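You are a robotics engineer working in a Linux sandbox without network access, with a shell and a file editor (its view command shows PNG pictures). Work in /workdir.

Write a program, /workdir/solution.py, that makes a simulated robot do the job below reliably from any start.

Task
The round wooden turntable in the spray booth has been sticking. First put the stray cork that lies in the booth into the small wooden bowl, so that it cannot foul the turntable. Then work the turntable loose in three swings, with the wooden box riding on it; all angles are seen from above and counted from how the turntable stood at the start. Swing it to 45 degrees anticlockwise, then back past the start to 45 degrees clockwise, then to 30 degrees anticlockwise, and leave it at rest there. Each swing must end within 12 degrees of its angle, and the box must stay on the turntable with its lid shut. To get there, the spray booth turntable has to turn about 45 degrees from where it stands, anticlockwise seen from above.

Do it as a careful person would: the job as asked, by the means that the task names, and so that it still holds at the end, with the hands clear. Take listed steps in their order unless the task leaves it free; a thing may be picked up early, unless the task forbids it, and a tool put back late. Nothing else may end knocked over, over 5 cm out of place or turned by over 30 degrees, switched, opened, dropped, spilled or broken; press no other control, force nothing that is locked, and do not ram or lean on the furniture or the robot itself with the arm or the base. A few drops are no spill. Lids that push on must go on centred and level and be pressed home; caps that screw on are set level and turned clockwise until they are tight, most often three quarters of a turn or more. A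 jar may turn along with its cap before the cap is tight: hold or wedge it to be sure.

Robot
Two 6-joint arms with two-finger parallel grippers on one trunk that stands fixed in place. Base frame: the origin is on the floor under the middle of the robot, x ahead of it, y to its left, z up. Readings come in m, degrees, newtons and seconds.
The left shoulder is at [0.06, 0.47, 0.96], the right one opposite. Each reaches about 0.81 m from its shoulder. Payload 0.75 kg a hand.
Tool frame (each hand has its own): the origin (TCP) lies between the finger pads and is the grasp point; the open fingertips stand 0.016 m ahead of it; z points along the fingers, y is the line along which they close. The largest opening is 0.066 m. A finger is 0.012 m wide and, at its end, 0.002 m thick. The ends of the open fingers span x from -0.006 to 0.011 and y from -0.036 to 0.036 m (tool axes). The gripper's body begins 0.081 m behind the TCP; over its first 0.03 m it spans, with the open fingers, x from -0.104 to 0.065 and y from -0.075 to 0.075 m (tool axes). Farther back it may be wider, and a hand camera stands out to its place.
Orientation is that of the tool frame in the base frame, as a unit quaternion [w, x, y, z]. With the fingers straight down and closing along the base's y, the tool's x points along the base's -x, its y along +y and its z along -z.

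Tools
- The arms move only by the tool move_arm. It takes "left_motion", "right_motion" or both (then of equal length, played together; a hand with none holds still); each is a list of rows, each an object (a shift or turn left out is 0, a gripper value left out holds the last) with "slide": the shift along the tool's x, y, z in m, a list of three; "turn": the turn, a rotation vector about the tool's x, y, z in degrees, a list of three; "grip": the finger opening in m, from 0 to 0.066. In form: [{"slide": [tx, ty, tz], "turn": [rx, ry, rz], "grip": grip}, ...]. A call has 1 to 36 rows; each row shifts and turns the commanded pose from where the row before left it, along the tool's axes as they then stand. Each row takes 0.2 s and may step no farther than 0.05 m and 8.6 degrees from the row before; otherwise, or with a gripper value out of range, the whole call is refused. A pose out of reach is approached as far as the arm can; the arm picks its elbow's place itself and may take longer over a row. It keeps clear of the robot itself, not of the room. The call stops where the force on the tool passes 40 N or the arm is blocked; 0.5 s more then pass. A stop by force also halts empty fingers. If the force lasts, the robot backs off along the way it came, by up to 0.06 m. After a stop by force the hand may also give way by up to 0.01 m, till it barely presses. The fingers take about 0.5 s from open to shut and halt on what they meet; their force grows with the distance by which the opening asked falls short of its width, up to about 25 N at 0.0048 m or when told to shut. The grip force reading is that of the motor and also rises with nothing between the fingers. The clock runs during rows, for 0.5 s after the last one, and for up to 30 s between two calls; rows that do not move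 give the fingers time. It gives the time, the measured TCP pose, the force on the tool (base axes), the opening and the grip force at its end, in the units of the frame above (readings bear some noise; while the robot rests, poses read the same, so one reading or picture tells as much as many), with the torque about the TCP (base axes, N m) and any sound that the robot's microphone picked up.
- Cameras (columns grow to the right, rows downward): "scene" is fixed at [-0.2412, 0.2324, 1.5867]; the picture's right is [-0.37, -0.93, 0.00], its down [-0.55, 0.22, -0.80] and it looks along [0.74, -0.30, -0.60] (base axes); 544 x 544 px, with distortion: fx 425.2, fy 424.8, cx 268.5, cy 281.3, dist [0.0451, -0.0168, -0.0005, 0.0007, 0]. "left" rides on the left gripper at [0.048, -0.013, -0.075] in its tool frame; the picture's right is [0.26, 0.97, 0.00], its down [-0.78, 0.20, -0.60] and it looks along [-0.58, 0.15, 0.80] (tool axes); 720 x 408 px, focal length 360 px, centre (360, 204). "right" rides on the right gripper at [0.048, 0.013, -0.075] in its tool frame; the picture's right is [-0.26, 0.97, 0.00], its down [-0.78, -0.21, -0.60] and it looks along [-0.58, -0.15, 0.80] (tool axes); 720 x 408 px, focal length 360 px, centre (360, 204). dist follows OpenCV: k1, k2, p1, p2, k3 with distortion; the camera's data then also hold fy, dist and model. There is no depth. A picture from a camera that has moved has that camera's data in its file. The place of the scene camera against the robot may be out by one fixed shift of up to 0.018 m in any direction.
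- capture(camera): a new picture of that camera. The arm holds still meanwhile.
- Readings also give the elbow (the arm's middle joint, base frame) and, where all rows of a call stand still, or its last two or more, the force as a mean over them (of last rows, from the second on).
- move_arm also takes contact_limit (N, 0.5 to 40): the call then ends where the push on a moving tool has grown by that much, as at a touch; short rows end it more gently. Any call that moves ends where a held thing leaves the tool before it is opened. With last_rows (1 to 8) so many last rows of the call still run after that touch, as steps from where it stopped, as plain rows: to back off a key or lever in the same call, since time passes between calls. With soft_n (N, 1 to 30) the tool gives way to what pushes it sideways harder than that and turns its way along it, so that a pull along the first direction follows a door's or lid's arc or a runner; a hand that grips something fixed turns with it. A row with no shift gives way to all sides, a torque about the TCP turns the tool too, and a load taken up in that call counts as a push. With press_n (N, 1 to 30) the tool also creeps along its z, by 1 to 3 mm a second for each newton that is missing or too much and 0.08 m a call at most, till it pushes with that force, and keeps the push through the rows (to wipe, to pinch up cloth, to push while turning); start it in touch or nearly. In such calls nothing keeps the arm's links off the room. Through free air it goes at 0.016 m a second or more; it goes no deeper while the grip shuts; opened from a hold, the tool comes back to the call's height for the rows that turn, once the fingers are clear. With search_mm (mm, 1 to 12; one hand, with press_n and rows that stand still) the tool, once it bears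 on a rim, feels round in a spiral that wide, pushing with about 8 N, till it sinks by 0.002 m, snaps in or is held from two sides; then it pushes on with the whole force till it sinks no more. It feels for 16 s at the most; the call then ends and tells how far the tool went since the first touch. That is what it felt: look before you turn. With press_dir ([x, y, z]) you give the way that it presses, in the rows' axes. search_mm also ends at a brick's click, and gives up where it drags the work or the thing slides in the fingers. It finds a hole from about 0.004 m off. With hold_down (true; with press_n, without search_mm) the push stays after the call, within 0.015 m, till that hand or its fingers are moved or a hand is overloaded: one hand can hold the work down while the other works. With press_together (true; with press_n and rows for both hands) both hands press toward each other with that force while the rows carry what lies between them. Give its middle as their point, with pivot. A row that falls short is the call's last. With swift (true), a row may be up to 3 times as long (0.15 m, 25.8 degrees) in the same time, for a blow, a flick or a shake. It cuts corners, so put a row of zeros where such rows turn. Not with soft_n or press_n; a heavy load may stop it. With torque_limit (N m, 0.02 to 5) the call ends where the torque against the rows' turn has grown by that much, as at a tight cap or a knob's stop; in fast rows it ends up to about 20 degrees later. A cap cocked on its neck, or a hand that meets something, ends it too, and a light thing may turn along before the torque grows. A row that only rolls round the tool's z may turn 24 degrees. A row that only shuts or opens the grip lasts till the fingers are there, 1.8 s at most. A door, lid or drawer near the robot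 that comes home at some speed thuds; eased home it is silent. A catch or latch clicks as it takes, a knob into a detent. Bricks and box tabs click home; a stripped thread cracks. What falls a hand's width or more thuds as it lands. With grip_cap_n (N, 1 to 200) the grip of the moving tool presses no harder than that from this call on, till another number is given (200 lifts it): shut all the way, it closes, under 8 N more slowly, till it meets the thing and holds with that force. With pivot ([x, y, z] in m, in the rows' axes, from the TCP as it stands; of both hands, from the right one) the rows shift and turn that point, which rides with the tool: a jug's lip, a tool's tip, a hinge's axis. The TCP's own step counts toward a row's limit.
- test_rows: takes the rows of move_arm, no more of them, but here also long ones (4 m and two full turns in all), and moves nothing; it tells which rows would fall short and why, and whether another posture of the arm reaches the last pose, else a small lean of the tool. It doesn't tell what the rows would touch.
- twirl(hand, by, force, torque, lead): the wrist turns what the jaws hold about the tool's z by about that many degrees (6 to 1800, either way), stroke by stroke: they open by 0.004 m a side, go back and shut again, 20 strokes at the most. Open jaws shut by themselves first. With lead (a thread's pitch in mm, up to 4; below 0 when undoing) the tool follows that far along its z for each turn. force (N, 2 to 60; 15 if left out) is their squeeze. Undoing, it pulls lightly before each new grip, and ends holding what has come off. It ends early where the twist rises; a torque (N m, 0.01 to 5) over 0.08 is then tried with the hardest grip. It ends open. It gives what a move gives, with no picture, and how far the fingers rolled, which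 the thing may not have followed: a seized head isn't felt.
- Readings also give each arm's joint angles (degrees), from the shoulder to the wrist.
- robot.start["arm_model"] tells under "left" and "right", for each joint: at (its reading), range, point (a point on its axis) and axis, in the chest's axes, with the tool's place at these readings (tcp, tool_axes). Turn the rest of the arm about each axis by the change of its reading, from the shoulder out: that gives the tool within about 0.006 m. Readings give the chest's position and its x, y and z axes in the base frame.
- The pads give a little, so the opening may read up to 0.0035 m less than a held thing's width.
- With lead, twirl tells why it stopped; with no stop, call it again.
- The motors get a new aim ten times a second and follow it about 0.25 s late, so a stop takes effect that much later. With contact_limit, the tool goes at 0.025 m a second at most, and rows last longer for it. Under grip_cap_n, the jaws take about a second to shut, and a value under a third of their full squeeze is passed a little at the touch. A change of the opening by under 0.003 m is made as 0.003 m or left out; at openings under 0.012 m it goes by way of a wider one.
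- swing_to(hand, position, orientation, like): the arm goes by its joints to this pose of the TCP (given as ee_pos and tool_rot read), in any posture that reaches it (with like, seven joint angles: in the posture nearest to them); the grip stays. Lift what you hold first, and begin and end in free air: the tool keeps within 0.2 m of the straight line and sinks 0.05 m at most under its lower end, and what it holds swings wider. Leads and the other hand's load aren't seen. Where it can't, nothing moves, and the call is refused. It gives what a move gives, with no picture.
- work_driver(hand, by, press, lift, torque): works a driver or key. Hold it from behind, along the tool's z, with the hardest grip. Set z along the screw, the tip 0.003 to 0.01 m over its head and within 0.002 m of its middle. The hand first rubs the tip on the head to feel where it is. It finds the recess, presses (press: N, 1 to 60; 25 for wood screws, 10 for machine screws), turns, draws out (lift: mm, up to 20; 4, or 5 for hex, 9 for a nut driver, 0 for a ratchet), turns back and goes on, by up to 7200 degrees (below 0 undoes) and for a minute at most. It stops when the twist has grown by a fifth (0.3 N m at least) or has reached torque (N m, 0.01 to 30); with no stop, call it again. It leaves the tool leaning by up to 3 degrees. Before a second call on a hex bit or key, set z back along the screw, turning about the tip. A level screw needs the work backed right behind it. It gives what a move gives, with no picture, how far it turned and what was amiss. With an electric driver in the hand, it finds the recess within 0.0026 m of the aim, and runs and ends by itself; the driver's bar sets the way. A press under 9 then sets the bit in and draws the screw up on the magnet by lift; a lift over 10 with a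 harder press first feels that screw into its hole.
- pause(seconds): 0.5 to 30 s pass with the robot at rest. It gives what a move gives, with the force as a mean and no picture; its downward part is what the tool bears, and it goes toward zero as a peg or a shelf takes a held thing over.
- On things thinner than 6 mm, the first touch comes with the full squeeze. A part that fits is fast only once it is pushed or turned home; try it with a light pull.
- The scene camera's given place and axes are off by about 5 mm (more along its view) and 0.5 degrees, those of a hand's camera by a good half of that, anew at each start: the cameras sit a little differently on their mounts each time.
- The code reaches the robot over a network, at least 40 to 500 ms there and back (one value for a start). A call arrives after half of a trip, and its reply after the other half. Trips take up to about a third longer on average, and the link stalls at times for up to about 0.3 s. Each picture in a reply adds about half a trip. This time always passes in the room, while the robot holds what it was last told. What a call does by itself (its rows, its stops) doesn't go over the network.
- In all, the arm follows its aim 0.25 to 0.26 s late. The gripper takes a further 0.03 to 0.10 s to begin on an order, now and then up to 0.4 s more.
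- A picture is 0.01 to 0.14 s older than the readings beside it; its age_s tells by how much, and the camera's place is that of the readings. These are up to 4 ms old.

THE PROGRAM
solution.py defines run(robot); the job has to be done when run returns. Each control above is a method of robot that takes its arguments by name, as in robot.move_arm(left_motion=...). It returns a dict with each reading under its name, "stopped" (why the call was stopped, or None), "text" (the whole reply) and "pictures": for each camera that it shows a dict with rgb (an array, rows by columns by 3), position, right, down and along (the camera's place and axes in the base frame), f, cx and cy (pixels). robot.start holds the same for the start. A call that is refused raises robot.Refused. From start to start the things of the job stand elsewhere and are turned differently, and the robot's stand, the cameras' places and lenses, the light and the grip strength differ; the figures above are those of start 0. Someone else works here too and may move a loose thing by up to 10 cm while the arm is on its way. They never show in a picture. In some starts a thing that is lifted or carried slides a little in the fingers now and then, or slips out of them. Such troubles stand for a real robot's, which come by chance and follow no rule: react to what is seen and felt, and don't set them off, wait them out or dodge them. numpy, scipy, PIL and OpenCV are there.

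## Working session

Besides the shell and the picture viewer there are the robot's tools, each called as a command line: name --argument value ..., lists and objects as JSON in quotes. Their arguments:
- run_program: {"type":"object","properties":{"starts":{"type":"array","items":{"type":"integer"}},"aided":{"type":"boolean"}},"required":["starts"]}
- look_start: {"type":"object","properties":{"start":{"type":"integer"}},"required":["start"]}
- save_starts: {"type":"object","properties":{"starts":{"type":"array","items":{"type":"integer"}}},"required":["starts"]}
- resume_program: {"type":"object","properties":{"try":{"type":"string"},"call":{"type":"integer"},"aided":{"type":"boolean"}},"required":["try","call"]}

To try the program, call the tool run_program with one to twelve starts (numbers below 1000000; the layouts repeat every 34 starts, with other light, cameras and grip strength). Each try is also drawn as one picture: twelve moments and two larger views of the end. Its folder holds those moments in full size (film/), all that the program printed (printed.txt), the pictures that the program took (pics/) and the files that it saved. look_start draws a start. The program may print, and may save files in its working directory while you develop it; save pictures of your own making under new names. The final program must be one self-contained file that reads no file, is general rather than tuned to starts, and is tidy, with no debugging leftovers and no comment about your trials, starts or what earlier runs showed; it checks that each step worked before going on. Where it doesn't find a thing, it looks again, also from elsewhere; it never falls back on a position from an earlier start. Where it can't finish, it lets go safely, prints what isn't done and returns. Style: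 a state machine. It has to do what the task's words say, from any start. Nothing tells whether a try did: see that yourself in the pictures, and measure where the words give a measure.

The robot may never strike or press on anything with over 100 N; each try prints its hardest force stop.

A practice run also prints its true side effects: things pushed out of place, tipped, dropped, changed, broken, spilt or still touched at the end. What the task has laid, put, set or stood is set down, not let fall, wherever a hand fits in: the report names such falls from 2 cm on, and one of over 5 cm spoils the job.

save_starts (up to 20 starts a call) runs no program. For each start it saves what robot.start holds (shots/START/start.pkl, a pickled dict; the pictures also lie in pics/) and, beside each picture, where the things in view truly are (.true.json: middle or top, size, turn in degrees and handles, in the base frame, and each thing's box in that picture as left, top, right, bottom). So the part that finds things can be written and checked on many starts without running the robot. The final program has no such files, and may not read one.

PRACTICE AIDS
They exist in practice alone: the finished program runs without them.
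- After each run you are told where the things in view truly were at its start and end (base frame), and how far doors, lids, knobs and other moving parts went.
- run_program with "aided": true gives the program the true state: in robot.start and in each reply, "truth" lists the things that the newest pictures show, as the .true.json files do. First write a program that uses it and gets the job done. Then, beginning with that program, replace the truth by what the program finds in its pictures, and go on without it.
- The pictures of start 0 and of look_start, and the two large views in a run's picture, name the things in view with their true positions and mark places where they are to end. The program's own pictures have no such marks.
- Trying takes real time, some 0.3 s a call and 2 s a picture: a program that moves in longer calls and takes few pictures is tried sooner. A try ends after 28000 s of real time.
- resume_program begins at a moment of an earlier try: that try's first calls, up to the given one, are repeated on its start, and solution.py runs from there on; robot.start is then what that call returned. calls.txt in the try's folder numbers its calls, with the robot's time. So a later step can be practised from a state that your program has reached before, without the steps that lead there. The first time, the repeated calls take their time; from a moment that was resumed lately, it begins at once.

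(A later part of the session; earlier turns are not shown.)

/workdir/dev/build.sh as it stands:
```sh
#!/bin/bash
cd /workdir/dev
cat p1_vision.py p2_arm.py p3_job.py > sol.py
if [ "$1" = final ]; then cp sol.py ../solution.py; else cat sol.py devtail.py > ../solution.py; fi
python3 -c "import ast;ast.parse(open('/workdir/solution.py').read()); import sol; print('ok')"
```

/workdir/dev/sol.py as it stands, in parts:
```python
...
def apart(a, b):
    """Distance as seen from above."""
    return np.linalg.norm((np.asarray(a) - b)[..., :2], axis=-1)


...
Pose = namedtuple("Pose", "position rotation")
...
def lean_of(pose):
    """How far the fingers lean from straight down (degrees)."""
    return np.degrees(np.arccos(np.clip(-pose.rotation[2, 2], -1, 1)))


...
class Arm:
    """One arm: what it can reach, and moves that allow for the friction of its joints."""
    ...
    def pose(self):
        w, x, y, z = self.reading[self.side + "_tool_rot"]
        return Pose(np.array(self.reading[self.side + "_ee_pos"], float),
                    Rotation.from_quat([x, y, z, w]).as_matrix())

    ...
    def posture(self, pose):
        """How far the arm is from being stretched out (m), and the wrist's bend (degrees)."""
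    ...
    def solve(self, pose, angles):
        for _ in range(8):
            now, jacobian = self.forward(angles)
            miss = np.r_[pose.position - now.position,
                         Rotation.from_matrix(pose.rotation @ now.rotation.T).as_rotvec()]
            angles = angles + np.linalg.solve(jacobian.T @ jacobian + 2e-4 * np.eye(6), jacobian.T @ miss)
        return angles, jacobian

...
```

View /workdir/pics/a.png

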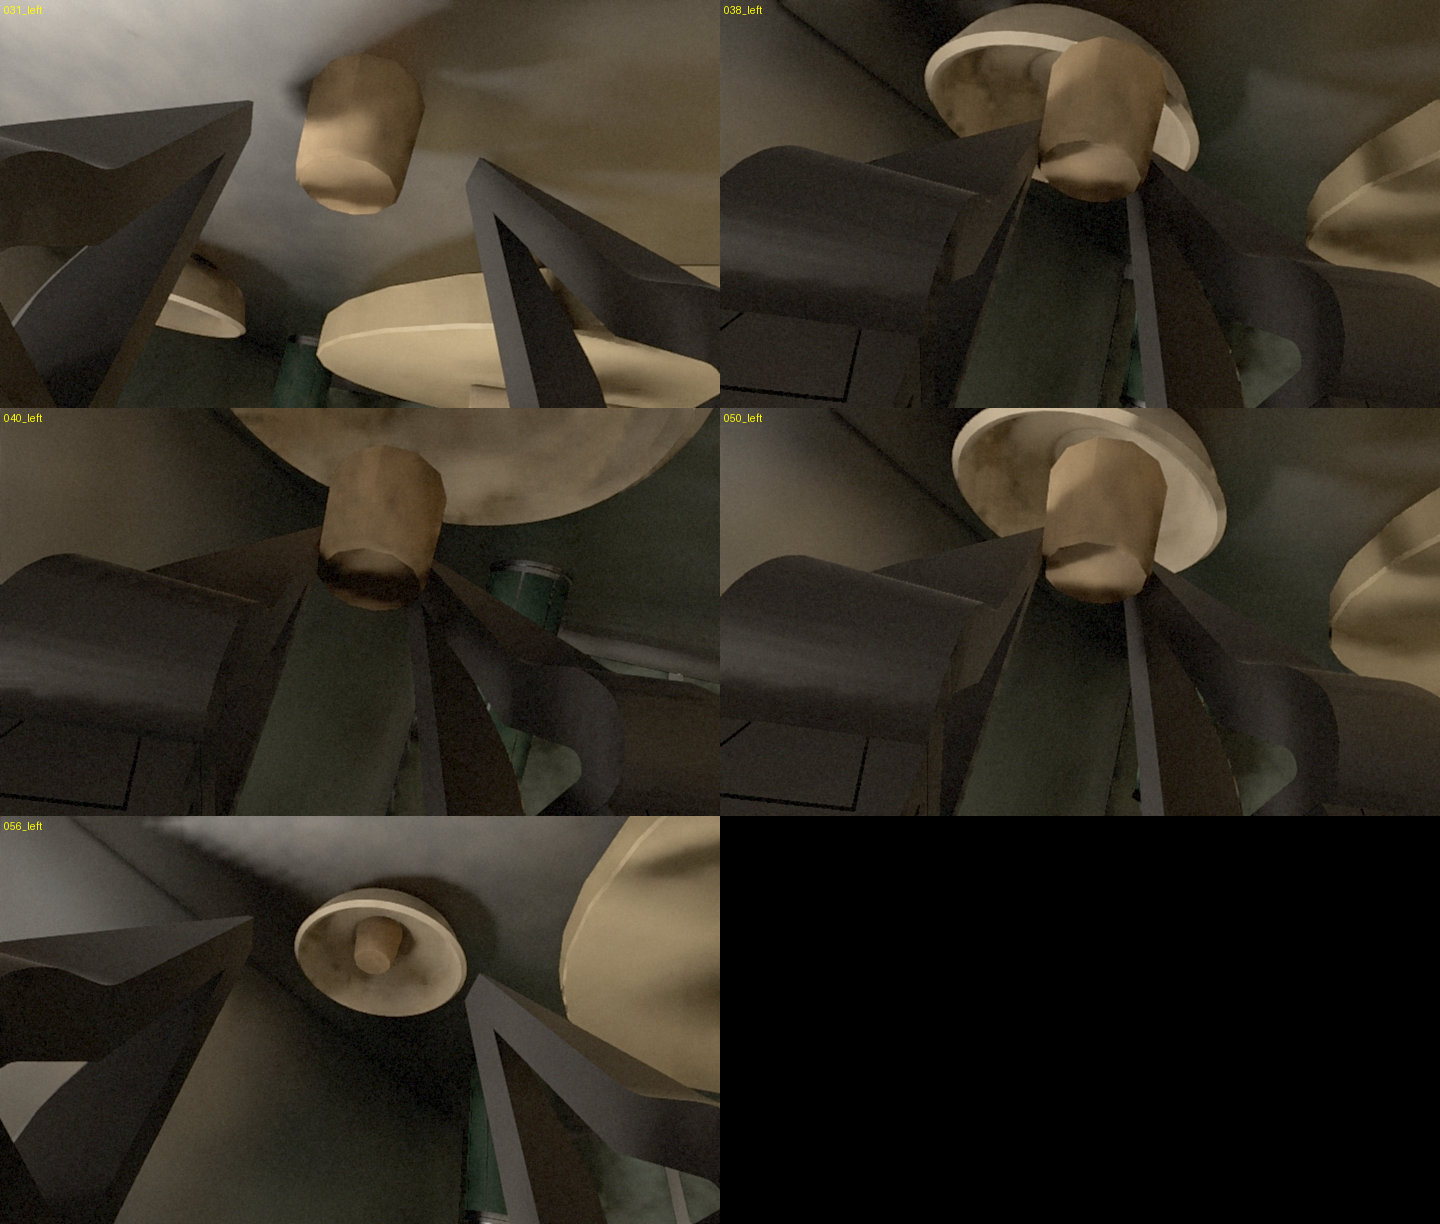

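run_program --starts '[10201,10212]' --aided true

```text
start 10201: the program ran to its end; ended at 133 s after 74 calls; force stops 0; side effects: none; picture: runs/028_start10201/film.png
truly, at the start (base frame, m): bottle cork middle [0.492, 0.167, 0.887], turned 138.0 degrees; nut bowl middle [0.607, -0.007, 0.891], turned 122.0 degrees; spray booth turntable middle [0.69, 0.25, 0.906], turned to 0.0 degrees (shut 0.0, open 360.0); settled paint tin middle [0.47, -0.45, 0.927], turned -90.0 degrees; spray booth fan switch middle [0.381, -0.18, 1.156], turned to -0.0 degrees (shut 0.0, open 50.0); tin shaker door middle [0.679, -0.454, 1.101], turned to 0.0 degrees (shut 0.0, open 110.0); keepsake box lid middle [0.688, 0.25, 0.996], turned to -0.0 degrees (shut 0.0, open 100.0); keepsake box middle [0.69, 0.25, 0.954], turned -90.0 degrees
truly, at the end (base frame, m): bottle cork middle [0.614, -0.008, 0.894], turned 137.0 degrees; nut bowl middle [0.607, -0.007, 0.891], turned 122.0 degrees; spray booth turntable middle [0.69, 0.25, 0.906], turned to 35.1 degrees (shut 0.0, open 360.0); settled paint tin middle [0.47, -0.45, 0.927], turned -90.0 degrees; spray booth fan switch middle [0.381, -0.18, 1.156], turned to -0.0 degrees (shut 0.0, open 50.0); keepsake box lid middle [0.688, 0.249, 0.996], turned to -0.0 degrees (shut 0.0, open 100.0); tin shaker door middle [0.679, -0.454, 1.101], turned to 0.0 degrees (shut 0.0, open 110.0); keepsake box middle [0.69, 0.25, 0.954], turned -55.0 degrees
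truly, parts that move: spray booth turntable turns from 0 (shut) to 360 (open) degrees: 0 at the start, -54 to 51.1 on the way, 35.1 at the end; spray booth fan switch turns from 0 (shut) to 50 (open) degrees: -0 at the start, -0 to -0 on the way, -0 at the end; tin shaker door turns from 0 (shut) to 110 (open) degrees: 0 at the start, 0 to 0 on the way, 0 at the end; keepsake box lid turns from 0 (shut) to 100 (open) degrees: -0 at the start, -0 to -0 on the way, -0 at the end; lacquer spray can button slides from 0 (shut) to 3 (open) mm: -0 at the start, -0 to -0 on the way, -0 at the end; tin shaker start button slides from 0 (shut) to 4 (open) mm: -0 at the start, -0 to -0 on the way, -0 at the end
The swing to 45 degrees ended at 50.
The swing to -45 degrees ended at -50.
The swing to 30 degrees ended at 37.
Done: the cork is in the bowl and the turntable has made its three swings.

start 10212: the program ran to its end; ended at 162 s after 86 calls; force stops 0; side effects: none; picture: runs/028_start10212/film.png
truly, at the start (base frame, m): bottle cork middle [0.518, 0.073, 0.887], turned -126.0 degrees; nut bowl middle [0.568, -0.058, 0.891], turned 148.0 degrees; spray booth turntable middle [0.69, 0.25, 0.906], turned to 0.0 degrees (shut 0.0, open 360.0); spray booth fan switch middle [0.381, -0.18, 1.156], turned to -0.0 degrees (shut 0.0, open 50.0); keepsake box lid middle [0.688, 0.25, 0.996], turned to -0.0 degrees (shut 0.0, open 100.0); keepsake box middle [0.69, 0.25, 0.954], turned -90.0 degrees
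truly, at the end (base frame, m): bottle cork middle [0.569, -0.069, 0.894], turned -127.0 degrees; nut bowl middle [0.568, -0.058, 0.891], turned 148.0 degrees; spray booth turntable middle [0.69, 0.25, 0.906], turned to 29.8 degrees (shut 0.0, open 360.0); spray booth fan switch middle [0.381, -0.18, 1.156], turned to -0.0 degrees (shut 0.0, open 50.0); keepsake box lid middle [0.688, 0.249, 0.996], turned to -0.0 degrees (shut 0.0, open 100.0); keepsake box middle [0.69, 0.25, 0.954], turned -60.0 degrees; settled paint tin middle [0.47, -0.45, 0.927], turned -90.0 degrees
truly, parts that move: spray booth turntable turns from 0 (shut) to 360 (open) degrees: 0 at the start, -46.4 to 43.5 on the way, 29.8 at the end; spray booth fan switch turns from 0 (shut) to 50 (open) degrees: -0 at the start, -0 to -0 on the way, -0 at the end; keepsake box lid turns from 0 (shut) to 100 (open) degrees: -0 at the start, -0 to -0 on the way, -0 at the end; lacquer spray can button slides from 0 (shut) to 3 (open) mm: -0 at the start, -0 to -0 on the way, -0 at the end
The swing to 45 degrees ended at 43.
The swing to -45 degrees ended at -41.
The swing to 30 degrees ended at 31.
Done: the cork is in the bowl and the turntable has made its three swings.
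```

```bash
cd /workdir && sed -n '/take_cork/,/check_cork/p' runs/028_start10201/trace.txt | cut -c1-210 | head -60; cat > solution.py <<'E'
def run(robot):
    s = robot.start
    print({k: s.get(k) for k in ("clock", "left_ee_pos", "left_tool_rot", "left_contact_force", "left_finger_gap", "left_grip_force", "stopped")})
    r = robot.capture(camera="left")
    for t in r.get("truth", []):
        if t["name"] in ("bottle cork", "nut bowl"):
            print(t["name"], t.get("centre"), t.get("tilt"))
E
```

```text
26 move take_cork/take_cork/settle [0.4936, 0.1585, 0.8995] F [-13.8, 10.2, 1.1] 0.0659  t 39.6
#   err [ 1.   0.4 -0.9] of 44 lean 26 spare 0.145
27 cap take_cork/take_cork/cork_stays/look/picture | cork [0.492, 0.167, 0.887] 0 bowl [0.607, -0.007, 0.891] tt 0.0
# note_cork (True, array([0.4921, 0.1555, 0.8891]), None, 'tool', array([ 0.0041, -0.0033,  0.0096]))
28 move take_cork/take_cork/grip [0.4959, 0.1561, 0.9008] F [-7.3, 6.0, 1.3] 0.0278  t 43.7
29 move take_cork/take_cork/grip [0.4961, 0.156, 0.9008] F [-6.6, 6.0, 1.5] 0.0272  t 45.0
30 move carry_cork/carry_to/carry_to/settle [0.4922, 0.1572, 0.949] F [-2.6, 1.6, -9.4] 0.0272  t 46.5
#   err [-3.9  1.2 -1.6] of 50 lean 26 spare 0.128
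31 move carry_cork/carry_to/carry_to [0.5587, 0.0306, 0.9531] F [-18.2, 16.4, -2.3] 0.0272  t 49.0
#   err [ 1.2  0.1 -0.3] of 143 lean 40 spare 0.050
32 cap carry_cork/see_bowl_holding/see_bowl_holding/picture | cork [0.562, 0.044, 0.936] 14 bowl [0.607, -0.007, 0.891] tt 0.0
# see_bowl_holding ((True, 0.012), array([ 0.5997, -0.017 ,  0.918 ]), array([0.0077, 0.0004, 0.0083]))
# plan_release (array([ 0.598 , -0.0161,  0.9256]), 53, 'drop', 0.006)
33 move set_down_cork/settle [0.5996, -0.0168, 0.956] F [-22.3, 19.9, -1.7] 0.0272  t 51.0
#   err [ 1.6 -0.7 -0.7] of 61 lean 52 spare 0.025
34 cap set_down_cork/see_bowl_holding/see_bowl_holding/picture | cork [0.608, -0.004, 0.937] 26 bowl [0.607, -0.007, 0.891] tt 0.0
# see_bowl_holding ((False, 0.02), array([ 0.58  , -0.0199,  0.918 ]), array([0.0067, 0.0003, 0.0079]))
# plan_release (array([ 0.5979, -0.0158,  0.9245]), 53, 'drop', 0.006)
35 move set_down_cork/settle [0.5987, -0.0167, 0.9341] F [11.4, -9.7, 4.4] 0.0272  t 52.6
#   err [ 0.8 -0.9 -4.4] of 18 lean 53 spare 0.031
36 move set_down_cork/settle [0.5962, -0.0144, 0.919] F [14.0, -13.6, 3.0] 0.0272  t 53.9
#   err [-1.7  1.4 -5.5] of 10 lean 52 spare 0.035
37 move set_down_cork/settle [0.5977, -0.0147, 0.9262] F [-20.2, 15.9, -3.7] 0.0272  t 55.0
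#   err [-0.2  1.1  1.7] of 6 lean 52 spare 0.033
38 move set_down_cork/let_go/grip [0.5982, -0.0147, 0.9267] F [-9.8, 8.2, -0.3] 0.0362  t 56.1
39 move set_down_cork/let_go [0.5833, -0.0008, 0.9718] F [21.7, -20.4, -1.6] 0.0362  t 58.1
#   err [-0.   0.5  0.1] of 49 lean 53 spare 0.045
40 move check_cork/see_bowl/look_at/travel [0.511, 0.062, 1.0165] F [-5.2, 3.5, -8.3] 0.0362  t 60.1
```

resume_program --try "027_start10201" --call 35 --aided true

```text
start 10201: the program ran to its end; ended at 53 s after 1 calls; force stops 0; side effects: bottle cork is still touched; picture: runs/029_start10201/film.png
truly, at the start (base frame, m): bottle cork middle [0.492, 0.167, 0.887], turned 138.0 degrees; nut bowl middle [0.607, -0.007, 0.891], turned 122.0 degrees; spray booth turntable middle [0.69, 0.25, 0.906], turned to 0.0 degrees (shut 0.0, open 360.0); settled paint tin middle [0.47, -0.45, 0.927], turned -90.0 degrees; spray booth fan switch middle [0.381, -0.18, 1.156], turned to -0.0 degrees (shut 0.0, open 50.0); tin shaker door middle [0.679, -0.454, 1.101], turned to 0.0 degrees (shut 0.0, open 110.0); keepsake box lid middle [0.688, 0.25, 0.996], turned to -0.0 degrees (shut 0.0, open 100.0); keepsake box middle [0.69, 0.25, 0.954], turned -90.0 degrees
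truly, at the end (base frame, m): bottle cork middle [0.609, -0.003, 0.907], turned 134.0 degrees; nut bowl middle [0.607, -0.007, 0.891], turned 122.0 degrees; spray booth turntable middle [0.69, 0.25, 0.906], turned to 0.0 degrees (shut 0.0, open 360.0); lacquer spray can middle [0.83, -0.004, 0.961], turned 90.0 degrees; lacquer spray can button middle [0.83, -0.004, 1.06], slid to -0.0 (shut 0.0, open 0.003); keepsake box middle [0.69, 0.25, 0.954], turned -90.0 degrees; keepsake box lid middle [0.688, 0.25, 0.996], turned to -0.0 degrees (shut 0.0, open 100.0); settled paint tin middle [0.47, -0.45, 0.927], turned -90.0 degrees; spray booth fan switch middle [0.381, -0.18, 1.156], turned to -0.0 degrees (shut 0.0, open 50.0); tin shaker door middle [0.679, -0.454, 1.101], turned to 0.0 degrees (shut 0.0, open 110.0); tin shaker start button middle [0.684, -0.428, 0.912], slid to -0.0 (shut 0.0, open 0.004)
truly, parts that move: spray booth turntable turns from 0 (shut) to 360 (open) degrees: 0 at the start, 0 to 0 on the way, 0 at the end; spray booth fan switch turns from 0 (shut) to 50 (open) degrees: -0 at the start, -0 to -0 on the way, -0 at the end; tin shaker door turns from 0 (shut) to 110 (open) degrees: 0 at the start, 0 to 0 on the way, 0 at the end; keepsake box lid turns from 0 (shut) to 100 (open) degrees: -0 at the start, -0 to -0 on the way, -0 at the end; lacquer spray can button slides from 0 (shut) to 3 (open) mm: -0 at the start, -0 to -0 on the way, -0 at the end; tin shaker start button slides from 0 (shut) to 4 (open) mm: -0 at the start, -0 to -0 on the way, -0 at the end
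{'clock': 52.6, 'left_ee_pos': [0.602, -0.0172, 0.9289], 'left_tool_rot': [0.408, 0.32, 0.84, -0.16], 'left_contact_force': [12.1, -12.1, 3.6], 'left_finger_gap': 0.0259, 'left_grip_force': 13.6, 'stopped': None}
bottle cork [0.609, -0.003, 0.907] 25
nut bowl [0.607, -0.007, 0.891] 0
```

resume_program --try "027_start10201" --call 37 --aided true

```text
start 10201: the program ran to its end; ended at 55 s after 1 calls; force stops 0; side effects: bottle cork is still touched; picture: runs/030_start10201/film.png
truly, at the start (base frame, m): bottle cork middle [0.492, 0.167, 0.887], turned 138.0 degrees; nut bowl middle [0.607, -0.007, 0.891], turned 122.0 degrees; spray booth turntable middle [0.69, 0.25, 0.906], turned to 0.0 degrees (shut 0.0, open 360.0); settled paint tin middle [0.47, -0.45, 0.927], turned -90.0 degrees; spray booth fan switch middle [0.381, -0.18, 1.156], turned to -0.0 degrees (shut 0.0, open 50.0); tin shaker door middle [0.679, -0.454, 1.101], turned to 0.0 degrees (shut 0.0, open 110.0); keepsake box lid middle [0.688, 0.25, 0.996], turned to -0.0 degrees (shut 0.0, open 100.0); keepsake box middle [0.69, 0.25, 0.954], turned -90.0 degrees
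truly, at the end (base frame, m): bottle cork middle [0.607, -0.005, 0.919], turned 133.0 degrees; nut bowl middle [0.607, -0.007, 0.891], turned 122.0 degrees; spray booth turntable middle [0.69, 0.25, 0.906], turned to 0.0 degrees (shut 0.0, open 360.0); lacquer spray can middle [0.83, -0.004, 0.961], turned 90.0 degrees; lacquer spray can button middle [0.83, -0.004, 1.06], slid to -0.0 (shut 0.0, open 0.003); keepsake box middle [0.69, 0.25, 0.954], turned -90.0 degrees; keepsake box lid middle [0.688, 0.25, 0.996], turned to -0.0 degrees (shut 0.0, open 100.0); settled paint tin middle [0.47, -0.45, 0.927], turned -90.0 degrees; spray booth fan switch middle [0.381, -0.18, 1.156], turned to -0.0 degrees (shut 0.0, open 50.0); tin shaker door middle [0.679, -0.454, 1.101], turned to 0.0 degrees (shut 0.0, open 110.0); tin shaker start button middle [0.684, -0.428, 0.912], slid to -0.0 (shut 0.0, open 0.004)
truly, parts that move: spray booth turntable turns from 0 (shut) to 360 (open) degrees: 0 at the start, 0 to 0 on the way, 0 at the end; spray booth fan switch turns from 0 (shut) to 50 (open) degrees: -0 at the start, -0 to -0 on the way, -0 at the end; tin shaker door turns from 0 (shut) to 110 (open) degrees: 0 at the start, 0 to 0 on the way, 0 at the end; keepsake box lid turns from 0 (shut) to 100 (open) degrees: -0 at the start, -0 to -0 on the way, -0 at the end; lacquer spray can button slides from 0 (shut) to 3 (open) mm: -0 at the start, -0 to -0 on the way, -0 at the end; tin shaker start button slides from 0 (shut) to 4 (open) mm: -0 at the start, -0 to -0 on the way, -0 at the end
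{'clock': 54.7, 'left_ee_pos': [0.5988, -0.0195, 0.9408], 'left_tool_rot': [0.413, 0.322, 0.837, -0.159], 'left_contact_force': [-2.3, 2.8, -9.9], 'left_finger_gap': 0.0259, 'left_grip_force': 13.6, 'stopped': None}
bottle cork [0.607, -0.005, 0.919] 26
nut bowl [0.607, -0.007, 0.891] 0
```

resume_program --try "027_start10201" --call 41 --aided true

```text
start 10201: the program ran to its end; ended at 60 s after 1 calls; force stops 0; side effects: bottle cork is still touched; picture: runs/031_start10201/film.png
truly, at the start (base frame, m): bottle cork middle [0.492, 0.167, 0.887], turned 138.0 degrees; nut bowl middle [0.607, -0.007, 0.891], turned 122.0 degrees; spray booth turntable middle [0.69, 0.25, 0.906], turned to 0.0 degrees (shut 0.0, open 360.0); settled paint tin middle [0.47, -0.45, 0.927], turned -90.0 degrees; spray booth fan switch middle [0.381, -0.18, 1.156], turned to -0.0 degrees (shut 0.0, open 50.0); tin shaker door middle [0.679, -0.454, 1.101], turned to 0.0 degrees (shut 0.0, open 110.0); keepsake box lid middle [0.688, 0.25, 0.996], turned to -0.0 degrees (shut 0.0, open 100.0); keepsake box middle [0.69, 0.25, 0.954], turned -90.0 degrees
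truly, at the end (base frame, m): bottle cork middle [0.563, 0.03, 0.948], turned 133.0 degrees; nut bowl middle [0.607, -0.007, 0.891], turned 122.0 degrees; spray booth turntable middle [0.69, 0.25, 0.906], turned to 0.0 degrees (shut 0.0, open 360.0); keepsake box middle [0.69, 0.25, 0.954], turned -90.0 degrees; keepsake box lid middle [0.688, 0.25, 0.996], turned to -0.0 degrees (shut 0.0, open 100.0); lacquer spray can middle [0.83, -0.004, 0.961], turned 90.0 degrees; lacquer spray can button middle [0.83, -0.004, 1.06], slid to -0.0 (shut 0.0, open 0.003); settled paint tin middle [0.47, -0.45, 0.927], turned -90.0 degrees; spray booth fan switch middle [0.381, -0.18, 1.156], turned to -0.0 degrees (shut 0.0, open 50.0); tin shaker door middle [0.679, -0.454, 1.101], turned to 0.0 degrees (shut 0.0, open 110.0)
truly, parts that move: spray booth turntable turns from 0 (shut) to 360 (open) degrees: 0 at the start, 0 to 0 on the way, 0 at the end; spray booth fan switch turns from 0 (shut) to 50 (open) degrees: -0 at the start, -0 to -0 on the way, -0 at the end; tin shaker door turns from 0 (shut) to 110 (open) degrees: 0 at the start, 0 to 0 on the way, 0 at the end; keepsake box lid turns from 0 (shut) to 100 (open) degrees: -0 at the start, -0 to -0 on the way, -0 at the end; lacquer spray can button slides from 0 (shut) to 3 (open) mm: -0 at the start, -0 to -0 on the way, -0 at the end; tin shaker start button slides from 0 (shut) to 4 (open) mm: -0 at the start, -0 to -0 on the way, -0 at the end
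{'clock': 60.0, 'left_ee_pos': [0.562, 0.0143, 0.9678], 'left_tool_rot': [0.32, 0.334, 0.878, -0.125], 'left_contact_force': [23.7, -22.3, 0.2], 'left_finger_gap': 0.0259, 'left_grip_force': 13.6, 'stopped': None}
bottle cork [0.563, 0.03, 0.948] 13
nut bowl [0.607, -0.007, 0.891] 0
```

resume_program --try "027_start10201" --call 43 --aided true

```text
start 10201: the program ran to its end; ended at 62 s after 1 calls; force stops 0; side effects: bottle cork is still touched; picture: runs/032_start10201/film.png
truly, at the start (base frame, m): bottle cork middle [0.492, 0.167, 0.887], turned 138.0 degrees; nut bowl middle [0.607, -0.007, 0.891], turned 122.0 degrees; spray booth turntable middle [0.69, 0.25, 0.906], turned to 0.0 degrees (shut 0.0, open 360.0); settled paint tin middle [0.47, -0.45, 0.927], turned -90.0 degrees; spray booth fan switch middle [0.381, -0.18, 1.156], turned to -0.0 degrees (shut 0.0, open 50.0); tin shaker door middle [0.679, -0.454, 1.101], turned to 0.0 degrees (shut 0.0, open 110.0); keepsake box lid middle [0.688, 0.25, 0.996], turned to -0.0 degrees (shut 0.0, open 100.0); keepsake box middle [0.69, 0.25, 0.954], turned -90.0 degrees
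truly, at the end (base frame, m): bottle cork middle [0.611, -0.004, 0.947], turned 133.0 degrees; nut bowl middle [0.607, -0.007, 0.891], turned 122.0 degrees; spray booth turntable middle [0.69, 0.25, 0.906], turned to 0.0 degrees (shut 0.0, open 360.0); lacquer spray can middle [0.83, -0.004, 0.961], turned 90.0 degrees; lacquer spray can button middle [0.83, -0.004, 1.06], slid to -0.0 (shut 0.0, open 0.003); keepsake box middle [0.69, 0.25, 0.954], turned -90.0 degrees; keepsake box lid middle [0.688, 0.25, 0.996], turned to -0.0 degrees (shut 0.0, open 100.0); settled paint tin middle [0.47, -0.45, 0.927], turned -90.0 degrees; spray booth fan switch middle [0.381, -0.18, 1.156], turned to -0.0 degrees (shut 0.0, open 50.0); tin shaker door middle [0.679, -0.454, 1.101], turned to 0.0 degrees (shut 0.0, open 110.0); tin shaker start button middle [0.684, -0.428, 0.912], slid to -0.0 (shut 0.0, open 0.004)
truly, parts that move: spray booth turntable turns from 0 (shut) to 360 (open) degrees: 0 at the start, 0 to 0 on the way, 0 at the end; spray booth fan switch turns from 0 (shut) to 50 (open) degrees: -0 at the start, -0 to -0 on the way, -0 at the end; tin shaker door turns from 0 (shut) to 110 (open) degrees: 0 at the start, 0 to 0 on the way, 0 at the end; keepsake box lid turns from 0 (shut) to 100 (open) degrees: -0 at the start, -0 to -0 on the way, -0 at the end; lacquer spray can button slides from 0 (shut) to 3 (open) mm: -0 at the start, -0 to -0 on the way, -0 at the end; tin shaker start button slides from 0 (shut) to 4 (open) mm: -0 at the start, -0 to -0 on the way, -0 at the end
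{'clock': 61.8, 'left_ee_pos': [0.6018, -0.0167, 0.9691], 'left_tool_rot': [0.436, 0.319, 0.825, -0.166], 'left_contact_force': [-23.0, 19.1, -2.6], 'left_finger_gap': 0.0259, 'left_grip_force': 13.7, 'stopped': None}
bottle cork [0.611, -0.004, 0.947] 29
nut bowl [0.607, -0.007, 0.891] 0
```

resume_program --try "027_start10201" --call 36 --aided true

```text
start 10201: the program ran to its end; ended at 54 s after 1 calls; force stops 0; side effects: bottle cork is still touched; picture: runs/033_start10201/film.png
truly, at the start (base frame, m): bottle cork middle [0.492, 0.167, 0.887], turned 138.0 degrees; nut bowl middle [0.607, -0.007, 0.891], turned 122.0 degrees; spray booth turntable middle [0.69, 0.25, 0.906], turned to 0.0 degrees (shut 0.0, open 360.0); settled paint tin middle [0.47, -0.45, 0.927], turned -90.0 degrees; spray booth fan switch middle [0.381, -0.18, 1.156], turned to -0.0 degrees (shut 0.0, open 50.0); tin shaker door middle [0.679, -0.454, 1.101], turned to 0.0 degrees (shut 0.0, open 110.0); keepsake box lid middle [0.688, 0.25, 0.996], turned to -0.0 degrees (shut 0.0, open 100.0); keepsake box middle [0.69, 0.25, 0.954], turned -90.0 degrees
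truly, at the end (base frame, m): bottle cork middle [0.607, -0.002, 0.905], turned 133.0 degrees; nut bowl middle [0.607, -0.007, 0.891], turned 122.0 degrees; spray booth turntable middle [0.69, 0.25, 0.906], turned to 0.0 degrees (shut 0.0, open 360.0); lacquer spray can middle [0.83, -0.004, 0.961], turned 90.0 degrees; lacquer spray can button middle [0.83, -0.004, 1.06], slid to -0.0 (shut 0.0, open 0.003); keepsake box middle [0.69, 0.25, 0.954], turned -90.0 degrees; keepsake box lid middle [0.688, 0.25, 0.996], turned to -0.0 degrees (shut 0.0, open 100.0); settled paint tin middle [0.47, -0.45, 0.927], turned -90.0 degrees; spray booth fan switch middle [0.381, -0.18, 1.156], turned to -0.0 degrees (shut 0.0, open 50.0); tin shaker door middle [0.679, -0.454, 1.101], turned to 0.0 degrees (shut 0.0, open 110.0); tin shaker start button middle [0.684, -0.428, 0.912], slid to -0.0 (shut 0.0, open 0.004)
truly, parts that move: spray booth turntable turns from 0 (shut) to 360 (open) degrees: 0 at the start, 0 to 0 on the way, 0 at the end; spray booth fan switch turns from 0 (shut) to 50 (open) degrees: -0 at the start, -0 to -0 on the way, -0 at the end; tin shaker door turns from 0 (shut) to 110 (open) degrees: 0 at the start, 0 to 0 on the way, 0 at the end; keepsake box lid turns from 0 (shut) to 100 (open) degrees: -0 at the start, -0 to -0 on the way, -0 at the end; lacquer spray can button slides from 0 (shut) to 3 (open) mm: -0 at the start, -0 to -0 on the way, -0 at the end; tin shaker start button slides from 0 (shut) to 4 (open) mm: -0 at the start, -0 to -0 on the way, -0 at the end
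{'clock': 53.6, 'left_ee_pos': [0.5997, -0.0166, 0.9264], 'left_tool_rot': [0.405, 0.324, 0.841, -0.155], 'left_contact_force': [27.6, -24.7, -2.9], 'left_finger_gap': 0.0259, 'left_grip_force': 13.6, 'stopped': None}
bottle cork [0.607, -0.002, 0.905] 24
nut bowl [0.607, -0.007, 0.891] 0
```

resume_program --try "027_start10201" --call 38 --aided true

```text
start 10201: the program ran to its end; ended at 56 s after 1 calls; force stops 0; side effects: bottle cork is still touched; picture: runs/034_start10201/film.png
truly, at the start (base frame, m): bottle cork middle [0.492, 0.167, 0.887], turned 138.0 degrees; nut bowl middle [0.607, -0.007, 0.891], turned 122.0 degrees; spray booth turntable middle [0.69, 0.25, 0.906], turned to 0.0 degrees (shut 0.0, open 360.0); settled paint tin middle [0.47, -0.45, 0.927], turned -90.0 degrees; spray booth fan switch middle [0.381, -0.18, 1.156], turned to -0.0 degrees (shut 0.0, open 50.0); tin shaker door middle [0.679, -0.454, 1.101], turned to 0.0 degrees (shut 0.0, open 110.0); keepsake box lid middle [0.688, 0.25, 0.996], turned to -0.0 degrees (shut 0.0, open 100.0); keepsake box middle [0.69, 0.25, 0.954], turned -90.0 degrees
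truly, at the end (base frame, m): bottle cork middle [0.609, -0.008, 0.92], turned 133.0 degrees; nut bowl middle [0.607, -0.007, 0.891], turned 122.0 degrees; spray booth turntable middle [0.69, 0.25, 0.906], turned to 0.0 degrees (shut 0.0, open 360.0); lacquer spray can middle [0.83, -0.004, 0.961], turned 90.0 degrees; lacquer spray can button middle [0.83, -0.004, 1.06], slid to -0.0 (shut 0.0, open 0.003); keepsake box middle [0.69, 0.25, 0.954], turned -90.0 degrees; keepsake box lid middle [0.688, 0.25, 0.996], turned to -0.0 degrees (shut 0.0, open 100.0); settled paint tin middle [0.47, -0.45, 0.927], turned -90.0 degrees; spray booth fan switch middle [0.381, -0.18, 1.156], turned to -0.0 degrees (shut 0.0, open 50.0); tin shaker door middle [0.679, -0.454, 1.101], turned to 0.0 degrees (shut 0.0, open 110.0); tin shaker start button middle [0.684, -0.428, 0.912], slid to -0.0 (shut 0.0, open 0.004)
truly, parts that move: spray booth turntable turns from 0 (shut) to 360 (open) degrees: 0 at the start, 0 to 0 on the way, 0 at the end; spray booth fan switch turns from 0 (shut) to 50 (open) degrees: -0 at the start, -0 to -0 on the way, -0 at the end; tin shaker door turns from 0 (shut) to 110 (open) degrees: 0 at the start, 0 to 0 on the way, 0 at the end; keepsake box lid turns from 0 (shut) to 100 (open) degrees: -0 at the start, -0 to -0 on the way, -0 at the end; lacquer spray can button slides from 0 (shut) to 3 (open) mm: -0 at the start, -0 to -0 on the way, -0 at the end; tin shaker start button slides from 0 (shut) to 4 (open) mm: -0 at the start, -0 to -0 on the way, -0 at the end
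{'clock': 56.2, 'left_ee_pos': [0.6004, -0.0221, 0.9422], 'left_tool_rot': [0.424, 0.324, 0.83, -0.164], 'left_contact_force': [8.2, -8.7, 3.7], 'left_finger_gap': 0.0259, 'left_grip_force': 13.6, 'stopped': None}
bottle cork [0.609, -0.008, 0.92] 27
nut bowl [0.607, -0.007, 0.891] 0
```

```bash
cd /workdir && for d in runs/02[1-58]_*; do echo "== $d"; awk '/^[0-9]+ move set_down_cork\/settle/ {p=$0; getline; split(p,a,/[][]/); printf "   z=%s | %s\n", a[2], $0} /^[0-9]+ cap set_down/ {print "   look"} /^[0-9]+ move set_down_cork\/let_go\/grip/ {print "   let go"}' $d/trace.txt; done 2>/dev/null | cut -c1-110 > /tmp/sd.txt; python3 - <<'E'
import re
for blk in open('/tmp/sd.txt').read().split('== ')[1:]:
    L=blk.splitlines(); out=[]
    for l in L[1:]:
        m=re.search(r'err \[\s*(\S+)\s+(\S+)\s+(\S+?)\s*\] of (\d+) lean (\d+) spare (\S+)',l)
        out.append(f'{m[4]}:{float(m[3]):+.0f}' if m else l.strip())
        if m: sp=m[6]
    print(L[0][5:],sp,' '.join(out))
E
```

```text
021_start103 0.030 70:-1 look 20:+0 15:-0 let go
021_start106 0.032 46:-2 look 32:+4 18:-2 let go
021_start111 0.032 44:+1 look 30:-1 13:+2 let go
021_start121 0.139 57:+2 look 25:+1 15:+0 let go
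021_start122 0.032 64:-1 look 17:+1 15:-1 let go
021_start126 0.032 49:-1 look 18:+3 17:-2 let go
021_start133 0.021 38:-2 look 17:+1 15:+3 let go
021_start160 0.018 59:+1 look 21:+0 14:+1 let go
021_start24 0.022 58:+0 look 57:+9 9:-0 look 17:+2 16:+5 5:-9 9:-8 9:+0 let go
022_start136 0.029 50:-2 look 25:-1 13:+2 let go
022_start138 0.032 61:+6 look 17:+1 15:+1 let go
022_start141 0.032 29:-0 look 20:-4 10:+1 let go
022_start144 0.034 17:-0 look 29:-1 13:-0 let go
022_start150 0.031 95:-1 look 28:+0 15:+0 let go
022_start156 0.033 90:+3 look 21:+2 16:-1 let go
022_start163 0.032 57:+3 look 23:+1 15:+3 let go
022_start194 0.031 53:+1 look 14:+3 17:-2 let go
023_start122 0.035 43:+1 look 58:+6 look 32:-2 13:-1 let go
023_start137 0.035 36:+1 look 62:+7 7:+2 look 19:-20 7:+6 6:+5 5:+4 let go
023_start138 0.031 52:+10 11:+1 look 50:+12 13:+2 look 19:-20 6:+0 let go
023_start156 0.033 45:+8 8:+0 look 59:+2 look 28:-1 13:-0 let go
023_start163 0.036 54:+4 look 51:+5 look 31:-1 13:+1 let go
023_start167 0.020 43:+1 look 40:+9 10:+4 look 22:-3 11:-0 let go
023_start172 0.033 40:-3 look 49:+13 13:+2 look 13:-23 9:+3 let go
023_start194 0.019 44:+1 look 56:+9 9:-0 look 15:+1 15:+2 let go
024_start171 0.032 54:-1 look 21:+1 15:-1 let go
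024_start172 0.031 48:+11 11:+5 look 16:-3 11:-3 let go
024_start201 0.020 34:-0 look 13:-1 13:+3 let go
024_start206 0.022 52:+4 look 48:+12 12:+1 look 17:-1 13:-1 let go
024_start209 0.030 47:-0 look 19:+0 15:-2 let go
024_start215 0.038 39:+6 look 37:-3 11:-0 let go
024_start221 0.031 52:+0 look 11:-2 12:-1 let go
024_start224 0.029 66:-2 look 23:+1 15:-1 let go
024_start228 0.030 49:-1 look 13:+2 16:-2 let go
024_start230 0.037 54:-1 look 22:-0 14:+1 let go
025_start215 0.057 39:+5 look 36:-2 12:-0 let go
025_start240 0.024 46:-2 look 15:-16 let go
025_start244 0.031 52:+1 look 20:+0 14:-1 let go
025_start247 0.033 44:+0 look 20:-0 14:+1 let go
025_start249 0.049 49:+3 look 33:-0 14:+0 let go
025_start252 0.037 55:-1 look 27:-0 14:-1 let go
025_start257 0.157 46:+2 look 32:+1 15:-0 let go
025_start262 0.020 44:-2 look 8:+1 15:+2 let go
025_start272 0.029 50:-0 look 24:+0 14:+0 let go
028_start10201 0.033 61:-1 look 18:-4 10:-6 6:+2 let go
028_start10212 0.030 51:+1 look 25:-2 12:+1 let go
```

```bash
cd /workdir/dev && ./build.sh && cat > lagx.py <<'E'
import pickle,sys,glob,numpy as np
from sol import *
np.set_printoptions(precision=2,suppress=True,linewidth=170,legacy='1.25')
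def load(run):
    log=pickle.load(open(f'/workdir/runs/{run}/log.pkl','rb'))
    class R: start=log[0][1]
    return log,Arm(R,'left')
if __name__=='__main__':
    log,arm=load(sys.argv[1])
    cmd=arm.pose
    for i,(tag,r) in enumerate(log[1:],1):
        a=r['args']
        if 'left_motion' not in a: continue
        for row in a['left_motion']:
            cmd=Pose(cmd.position+cmd.rotation@np.array(row.get('slide',[0,0,0])),cmd.rotation@Rotation.from_rotvec(row.get('turn',[0,0,0]),degrees=True).as_matrix())
        arm.reading=r
        q=np.radians(r['left_joint angles'])[arm.joints]
        q,J=arm.solve(arm.pose,q); qc,_=arm.solve(cmd,q)
        tau=J.T@np.r_[r['left_contact_force'],r['left_torque']]
        print(i,tag[5:32].ljust(27),'cmd-meas mm',(1000*(cmd.position-arm.pose.position)).round(0),'deg',np.degrees(qc-q),'tau',tau)
        if i>int(sys.argv[2]): break
E
python3 lagx.py 025_start240 44; python3 - <<'E'
import pickle
log=pickle.load(open('/workdir/runs/025_start240/log.pkl','rb'))
print(log[5][0], [k for k in log[5][1]]); print(log[5][1]['text'][:900])
E
```

```text
ok
3 find_disc/survey/travel     cmd-meas mm [-3.  1.  7.] deg [ 0.29 -0.8  -0.67 -0.4   0.19 -0.16] tau [ 0.13  1.95  1.53  0.02 -0.54  0.04]
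5 centre_disc/travel          cmd-meas mm [ 4. -1.  3.] deg [ 0.24  0.59 -1.41 -0.51  0.05 -0.1 ] tau [0.39 3.64 6.91 0.12 5.27 0.01]
7 centre_disc/travel          cmd-meas mm [-0. -2. -2.] deg [ 0.38  0.14  0.16 -0.54 -0.32  0.31] tau [-0.13  3.88  7.2  -0.    5.27 -0.07]
9 note_box/update_angle/see_b cmd-meas mm [-6.  2. 15.] deg [ 0.17 -1.49 -0.88 -0.49  0.31 -0.41] tau [ 0.33  3.11  2.03  0.2  -0.13  0.02]
11 find_bowl/survey/travel     cmd-meas mm [-5.  2.  3.] deg [ 0.6  -1.    0.38 -0.45  0.16  0.42] tau [-0.1  -0.03 -4.29 -0.08 -2.95 -0.1 ]
13 find_bowl/see_bowl/look_at/ cmd-meas mm [ 0. -4.  0.] deg [ 0.22  0.13 -0.    0.17 -1.01 -0.07] tau [ 0.91  3.16  6.77 -0.09  5.53 -0.02]
15 find_cork/survey/travel     cmd-meas mm [-3.  4.  3.] deg [ 0.04 -0.89  0.3  -0.22  0.29 -0.03] tau [ 0.29 -0.18 -4.2   0.34 -2.96  0.  ]
17 find_cork/see_cork/look_at/ cmd-meas mm [ 2. -1. -1.] deg [-0.02  0.2  -0.04  0.02 -0.56  0.07] tau [ 1.2   3.65  7.14  0.06  5.4  -0.09]
19 reach_for_cork/travel       cmd-meas mm [-2. -1. 21.] deg [ 0.31 -2.47  1.05 -0.31 -0.94  0.32] tau [-0.12 -0.01 -5.67  0.04 -4.17  0.03]
20 reach_for_cork/travel/settl cmd-meas mm [-0.  1. 21.] deg [ 0.08 -2.36  0.94 -0.42 -1.03  0.05] tau [ 0.37  0.1  -5.43  0.03 -3.91 -0.02]
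23 reach_for_cork/settle       cmd-meas mm [ 1. -1. -0.] deg [ 0.12  0.05  0.16 -0.64 -0.67  0.21] tau [0.45 0.5  3.72 0.2  3.07 0.07]
24 reach_for_cork/settle       cmd-meas mm [-2. -2. -5.] deg [ 0.27  0.    1.1  -0.21 -1.28  0.38] tau [-0.3  -1.72 -0.41 -0.02  0.45  0.02]
27 take_cork/take_cork/settle  cmd-meas mm [ 1. -1. -0.] deg [ 0.07  0.42 -0.64 -0.32  0.02  0.03] tau [ 0.36  2.24  6.28  0.02  4.7  -0.03]
29 take_cork/take_cork/grip    cmd-meas mm [ 0. -1. -0.] deg [ 0.09 -0.16  0.5  -0.33 -0.8   0.16] tau [ 0.04 -0.75  1.38 -0.08  1.74 -0.04]
30 take_cork/take_cork/grip    cmd-meas mm [-1. -0. -0.] deg [ 0.11 -0.15  0.41 -0.2  -0.41  0.12] tau [-0.35 -1.14 -0.25 -0.14  0.18 -0.02]
31 carry_cork/carry_to/carry_t cmd-meas mm [-1.  0. 26.] deg [ 0.1  -2.64  0.82 -0.28 -0.54  0.02] tau [-0.3  -0.81 -6.32  0.04 -5.08  0.07]
32 carry_cork/carry_to/carry_t cmd-meas mm [ 1. -0. 32.] deg [ 0.01 -2.91  0.55 -0.19 -0.92 -0.28] tau [0.31 5.27 3.15 0.2  0.67 0.1 ]
33 carry_cork/carry_to/carry_t cmd-meas mm [ 1. -3.  0.] deg [ 0.14  0.37 -0.3  -0.25 -0.94  0.  ] tau [-0.34  1.44  5.52 -0.05  4.32  0.  ]
34 carry_cork/carry_to/carry_t cmd-meas mm [ 3.  0. -1.] deg [-0.18  0.32 -0.2   0.02 -0.48  0.25] tau [-0.02  2.09  5.87 -0.1   4.25 -0.07]
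36 set_down_cork/settle        cmd-meas mm [ 3. -1.  2.] deg [-0.14  0.4  -0.64  0.22 -0.54 -0.26] tau [ 1.14  0.16  4.05  0.07  3.49 -0.07]
38 set_down_cork/settle        cmd-meas mm [-1. -3. 28.] deg [ 0.21 -2.16  0.13 -0.06 -0.45 -0.22] tau [-0.76  0.81 -3.92  0.02 -2.99  0.1 ]
39 set_down_cork/let_go/grip   cmd-meas mm [-0. -3. 29.] deg [ 0.12 -2.17  0.23  0.3  -0.88 -0.48] tau [-0.54  4.45  2.74 -0.03  0.85  0.02]
40 set_down_cork/let_go        cmd-meas mm [-3.  0. 29.] deg [ 0.13 -2.64  0.61  0.19 -0.18 -0.35] tau [-0.06  1.26 -4.33 -0.08 -3.5  -0.06]
41 check_cork/see_bowl/look_at cmd-meas mm [-5.  4. 21.] deg [ 0.07 -2.42  0.84 -0.04 -0.04  0.01] tau [-0.01  1.38 -3.86 -0.05 -2.91 -0.05]
42 check_cork/see_bowl/look_at cmd-meas mm [ 1.  0. -1.] deg [-0.14  0.03  0.1   0.32 -0.11 -0.54] tau [ 1.2   3.17  6.63 -0.01  4.96 -0.01]
43 check_cork/see_bowl/look_at cmd-meas mm [-2. -3. -1.] deg [ 0.36  0.18 -0.16 -0.27 -0.05  0.35] tau [ 0.3   3.17  6.93 -0.17  5.25 -0.  ]
44 check_cork/see_bowl/look_at cmd-meas mm [-1. -2. -1.] deg [ 0.23 -0.15  0.48  0.03 -0.62  0.04] tau [ 0.91  2.37  6.11 -0.12  4.89 -0.09]
46 note_box/update_angle/see_b cmd-meas mm [ 1. -1. -2.] deg [ 0.53  0.26  0.01 -0.86 -0.12  0.13] tau [0.37 2.64 5.72 0.09 3.89 0.02]
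move centre_disc/travel ['stopped', 'text', 'clock', 'left_ee_pos', 'left_tool_rot', 'left_contact_force', 'left_torque', 'left_finger_gap', 'left_grip_force', 'left_joint angles', 'left_elbow', 'right_ee_pos', 'right_tool_rot', 'right_contact_force', 'right_torque', 'right_finger_gap', 'right_grip_force', 'right_joint angles', 'right_elbow', "left joints allow a turn about the tool's z of", 'chest position', 'chest axes', 'truth', 'pictures', 'args']
clock: 11.8
left_ee_pos: [0.6114, 0.4214, 1.0467]
left_tool_rot: [0.125, 0.428, 0.894, 0.047]
left_contact_force: [-23.2, 1.3, -9.7]
left_torque: [0.05, 0.28, 0.02]
left_finger_gap: 0.0661
left_grip_force: 0.1
left_joint angles: [5.0, 30.9, 0.0, 49.0, 0.0, 84.7, -46.2]
left_elbow: [0.2641, 0.4522, 1.1869]
right_ee_pos: [0.1671, -0.3054, 1.1536]
right_tool_rot: [0.01, -0.477, 0.879, 0.002]
right_contact_force: [3.2, 7.3, 4.0]
right_torque: [0.16, -0.19, -0.06]
right_finger_gap: 0.0661
right_grip_force: 0.0
right_joint angles: [57.2, -28.3, 0.0, 98.6, -0.3, 108.7, 0.1]
right_elbow: [0.011, -0.545, 1.252]
left joints allow a turn about the tool's z of: [120.0, -220.0]
chest position: [-0.0, 0.0, 0.96]
chest axes: [[1.0, 0.0, 0.0], [0.0, 1.0, 0.0], [0.0, 0.0, 1.0]]
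```

```bash
cd /workdir/dev && cat > lagfit.py <<'E'
from lagx import *
import os,matplotlib; matplotlib.use('Agg'); import matplotlib.pyplot as plt
E
python3 -c "import matplotlib" 2>&1; cat > lagfit.py <<'E'
from lagx import *
import os
rows=[]
runs=[os.path.basename(d) for d in sorted(glob.glob('/workdir/runs/02[1-58]_*')) if os.path.exists(d+'/log.pkl')]
for n,run in enumerate(runs):
    log,arm=load(run); cmd=arm.pose; qprev=None; lagprev=None
    for i,(tag,r) in enumerate(log[1:],1):
        a=r['args']
        if 'left_motion' not in a: continue
        if 'press_n' in a or r['stopped']: break
        path=[cmd]
        for row in a['left_motion']:
            cmd=Pose(cmd.position+cmd.rotation@np.array(row.get('slide',[0,0,0])),cmd.rotation@Rotation.from_rotvec(row.get('turn',[0,0,0]),degrees=True).as_matrix()); path.append(cmd)
        arm.reading=r
        q0=np.radians(r['left_joint angles'])[arm.joints]
        q,J=arm.solve(arm.pose,q0); qs=[]; qc=q
        for p in path[::-1]:
            qc,_=arm.solve(p,qc); qs.append(qc)
        qs=np.degrees(np.array(qs[::-1]))
        wrist=arm.pose.position-arm.hand*arm.pose.rotation[:,2]
        rows.append(dict(n=n,run=run,i=i,tag=tag,qs=qs,q=np.degrees(q),q0=np.degrees(q0),lag=qs[-1]-np.degrees(q),reach=apart(arm.pose.position,arm.shoulder),wr=apart(wrist,arm.shoulder),spare=arm.posture(arm.pose)[0],lean=lean_of(arm.pose),pos=arm.pose.position,dz=cmd.position-arm.pose.position,grip='grip' in a['left_motion'][0]))
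pickle.dump(rows,open('lagrows.pkl','wb'))
print(len(rows),len(runs))
def lastrun(x):
    d=np.diff(x); s=np.sign(d[-1]); t=0
    for v in d[::-1]:
        if v*s<0: break
        t+=v
    return t
for j in (0,1,2,3,4,5):
  print('joint',j)
  for lo,hi in ((0.2,0.35),(0.35,0.42),(0.42,0.48),(0.48,0.53),(0.53,0.56),(0.56,0.58),(0.58,0.62)):
    out=[]
    for s in (-1,1):
        v=[r['lag'][j] for r in rows if not r['grip'] and lo<=r['wr']<hi and s*lastrun(r['qs'][:,j])>(4 if j==1 else 2.5)]
        out.append(f'n={len(v):3d} {np.median(v):+.2f} sd {np.std(v):.2f}' if v else '-'*20)
    if j in (1,2,4) or lo==0.53: print('  ',lo,hi,' | '.join(out))
E
python3 lagfit.py
```

```text
Traceback (most recent call last):
  File "<string>", line 1, in <module>
    import matplotlib
ModuleNotFoundError: No module named 'matplotlib'
1437 46
joint 0
   0.53 0.56 n= 21 -0.23 sd 0.12 | n= 14 +0.14 sd 0.10
joint 1
   0.2 0.35 n=164 -0.92 sd 0.25 | n= 26 +0.57 sd 0.18
   0.35 0.42 n= 49 -1.56 sd 0.32 | n= 56 +0.55 sd 0.18
   0.42 0.48 n= 35 -1.99 sd 0.21 | n= 90 +0.42 sd 0.23
   0.48 0.53 n= 69 -2.27 sd 0.24 | n=200 +0.31 sd 0.30
   0.53 0.56 n= 45 -2.55 sd 0.21 | n= 91 +0.23 sd 0.29
   0.56 0.58 n= 18 -2.70 sd 0.27 | n= 45 +0.09 sd 0.28
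   0.58 0.62 -------------------- | n=  9 -0.05 sd 0.23
joint 2
   0.2 0.35 n= 97 -0.61 sd 0.31 | n=106 +0.36 sd 0.28
   0.35 0.42 n= 69 -0.54 sd 0.58 | n= 47 +0.48 sd 0.27
   0.42 0.48 n= 95 -0.54 sd 0.36 | n= 32 +0.64 sd 0.38
   0.48 0.53 n=202 -0.32 sd 0.54 | n= 57 +0.66 sd 0.43
   0.53 0.56 n= 84 -0.42 sd 0.53 | n= 57 +0.58 sd 0.52
   0.56 0.58 n= 45 -0.07 sd 0.50 | n= 39 +0.90 sd 0.43
   0.58 0.62 n= 10 +0.31 sd 0.54 | n=  1 +0.23 sd 0.00
joint 3
   0.53 0.56 n=  1 -0.27 sd 0.00 | n= 26 +0.12 sd 0.33
joint 4
   0.2 0.35 n= 30 -0.45 sd 0.26 | n=154 +0.37 sd 0.27
   0.35 0.42 n= 69 -0.52 sd 0.30 | n= 60 +0.25 sd 0.38
   0.42 0.48 n= 81 -0.61 sd 0.32 | n= 32 +0.16 sd 0.35
   0.48 0.53 n=133 -0.62 sd 0.38 | n=111 +0.12 sd 0.39
   0.53 0.56 n= 44 -0.63 sd 0.41 | n= 88 -0.00 sd 0.38
   0.56 0.58 n= 65 -0.98 sd 0.35 | n= 14 -0.13 sd 0.41
   0.58 0.62 n=  6 -1.05 sd 0.37 | n=  7 -0.21 sd 0.39
joint 5
   0.53 0.56 n= 20 -0.11 sd 0.25 | n=  1 +0.30 sd 0.00
```

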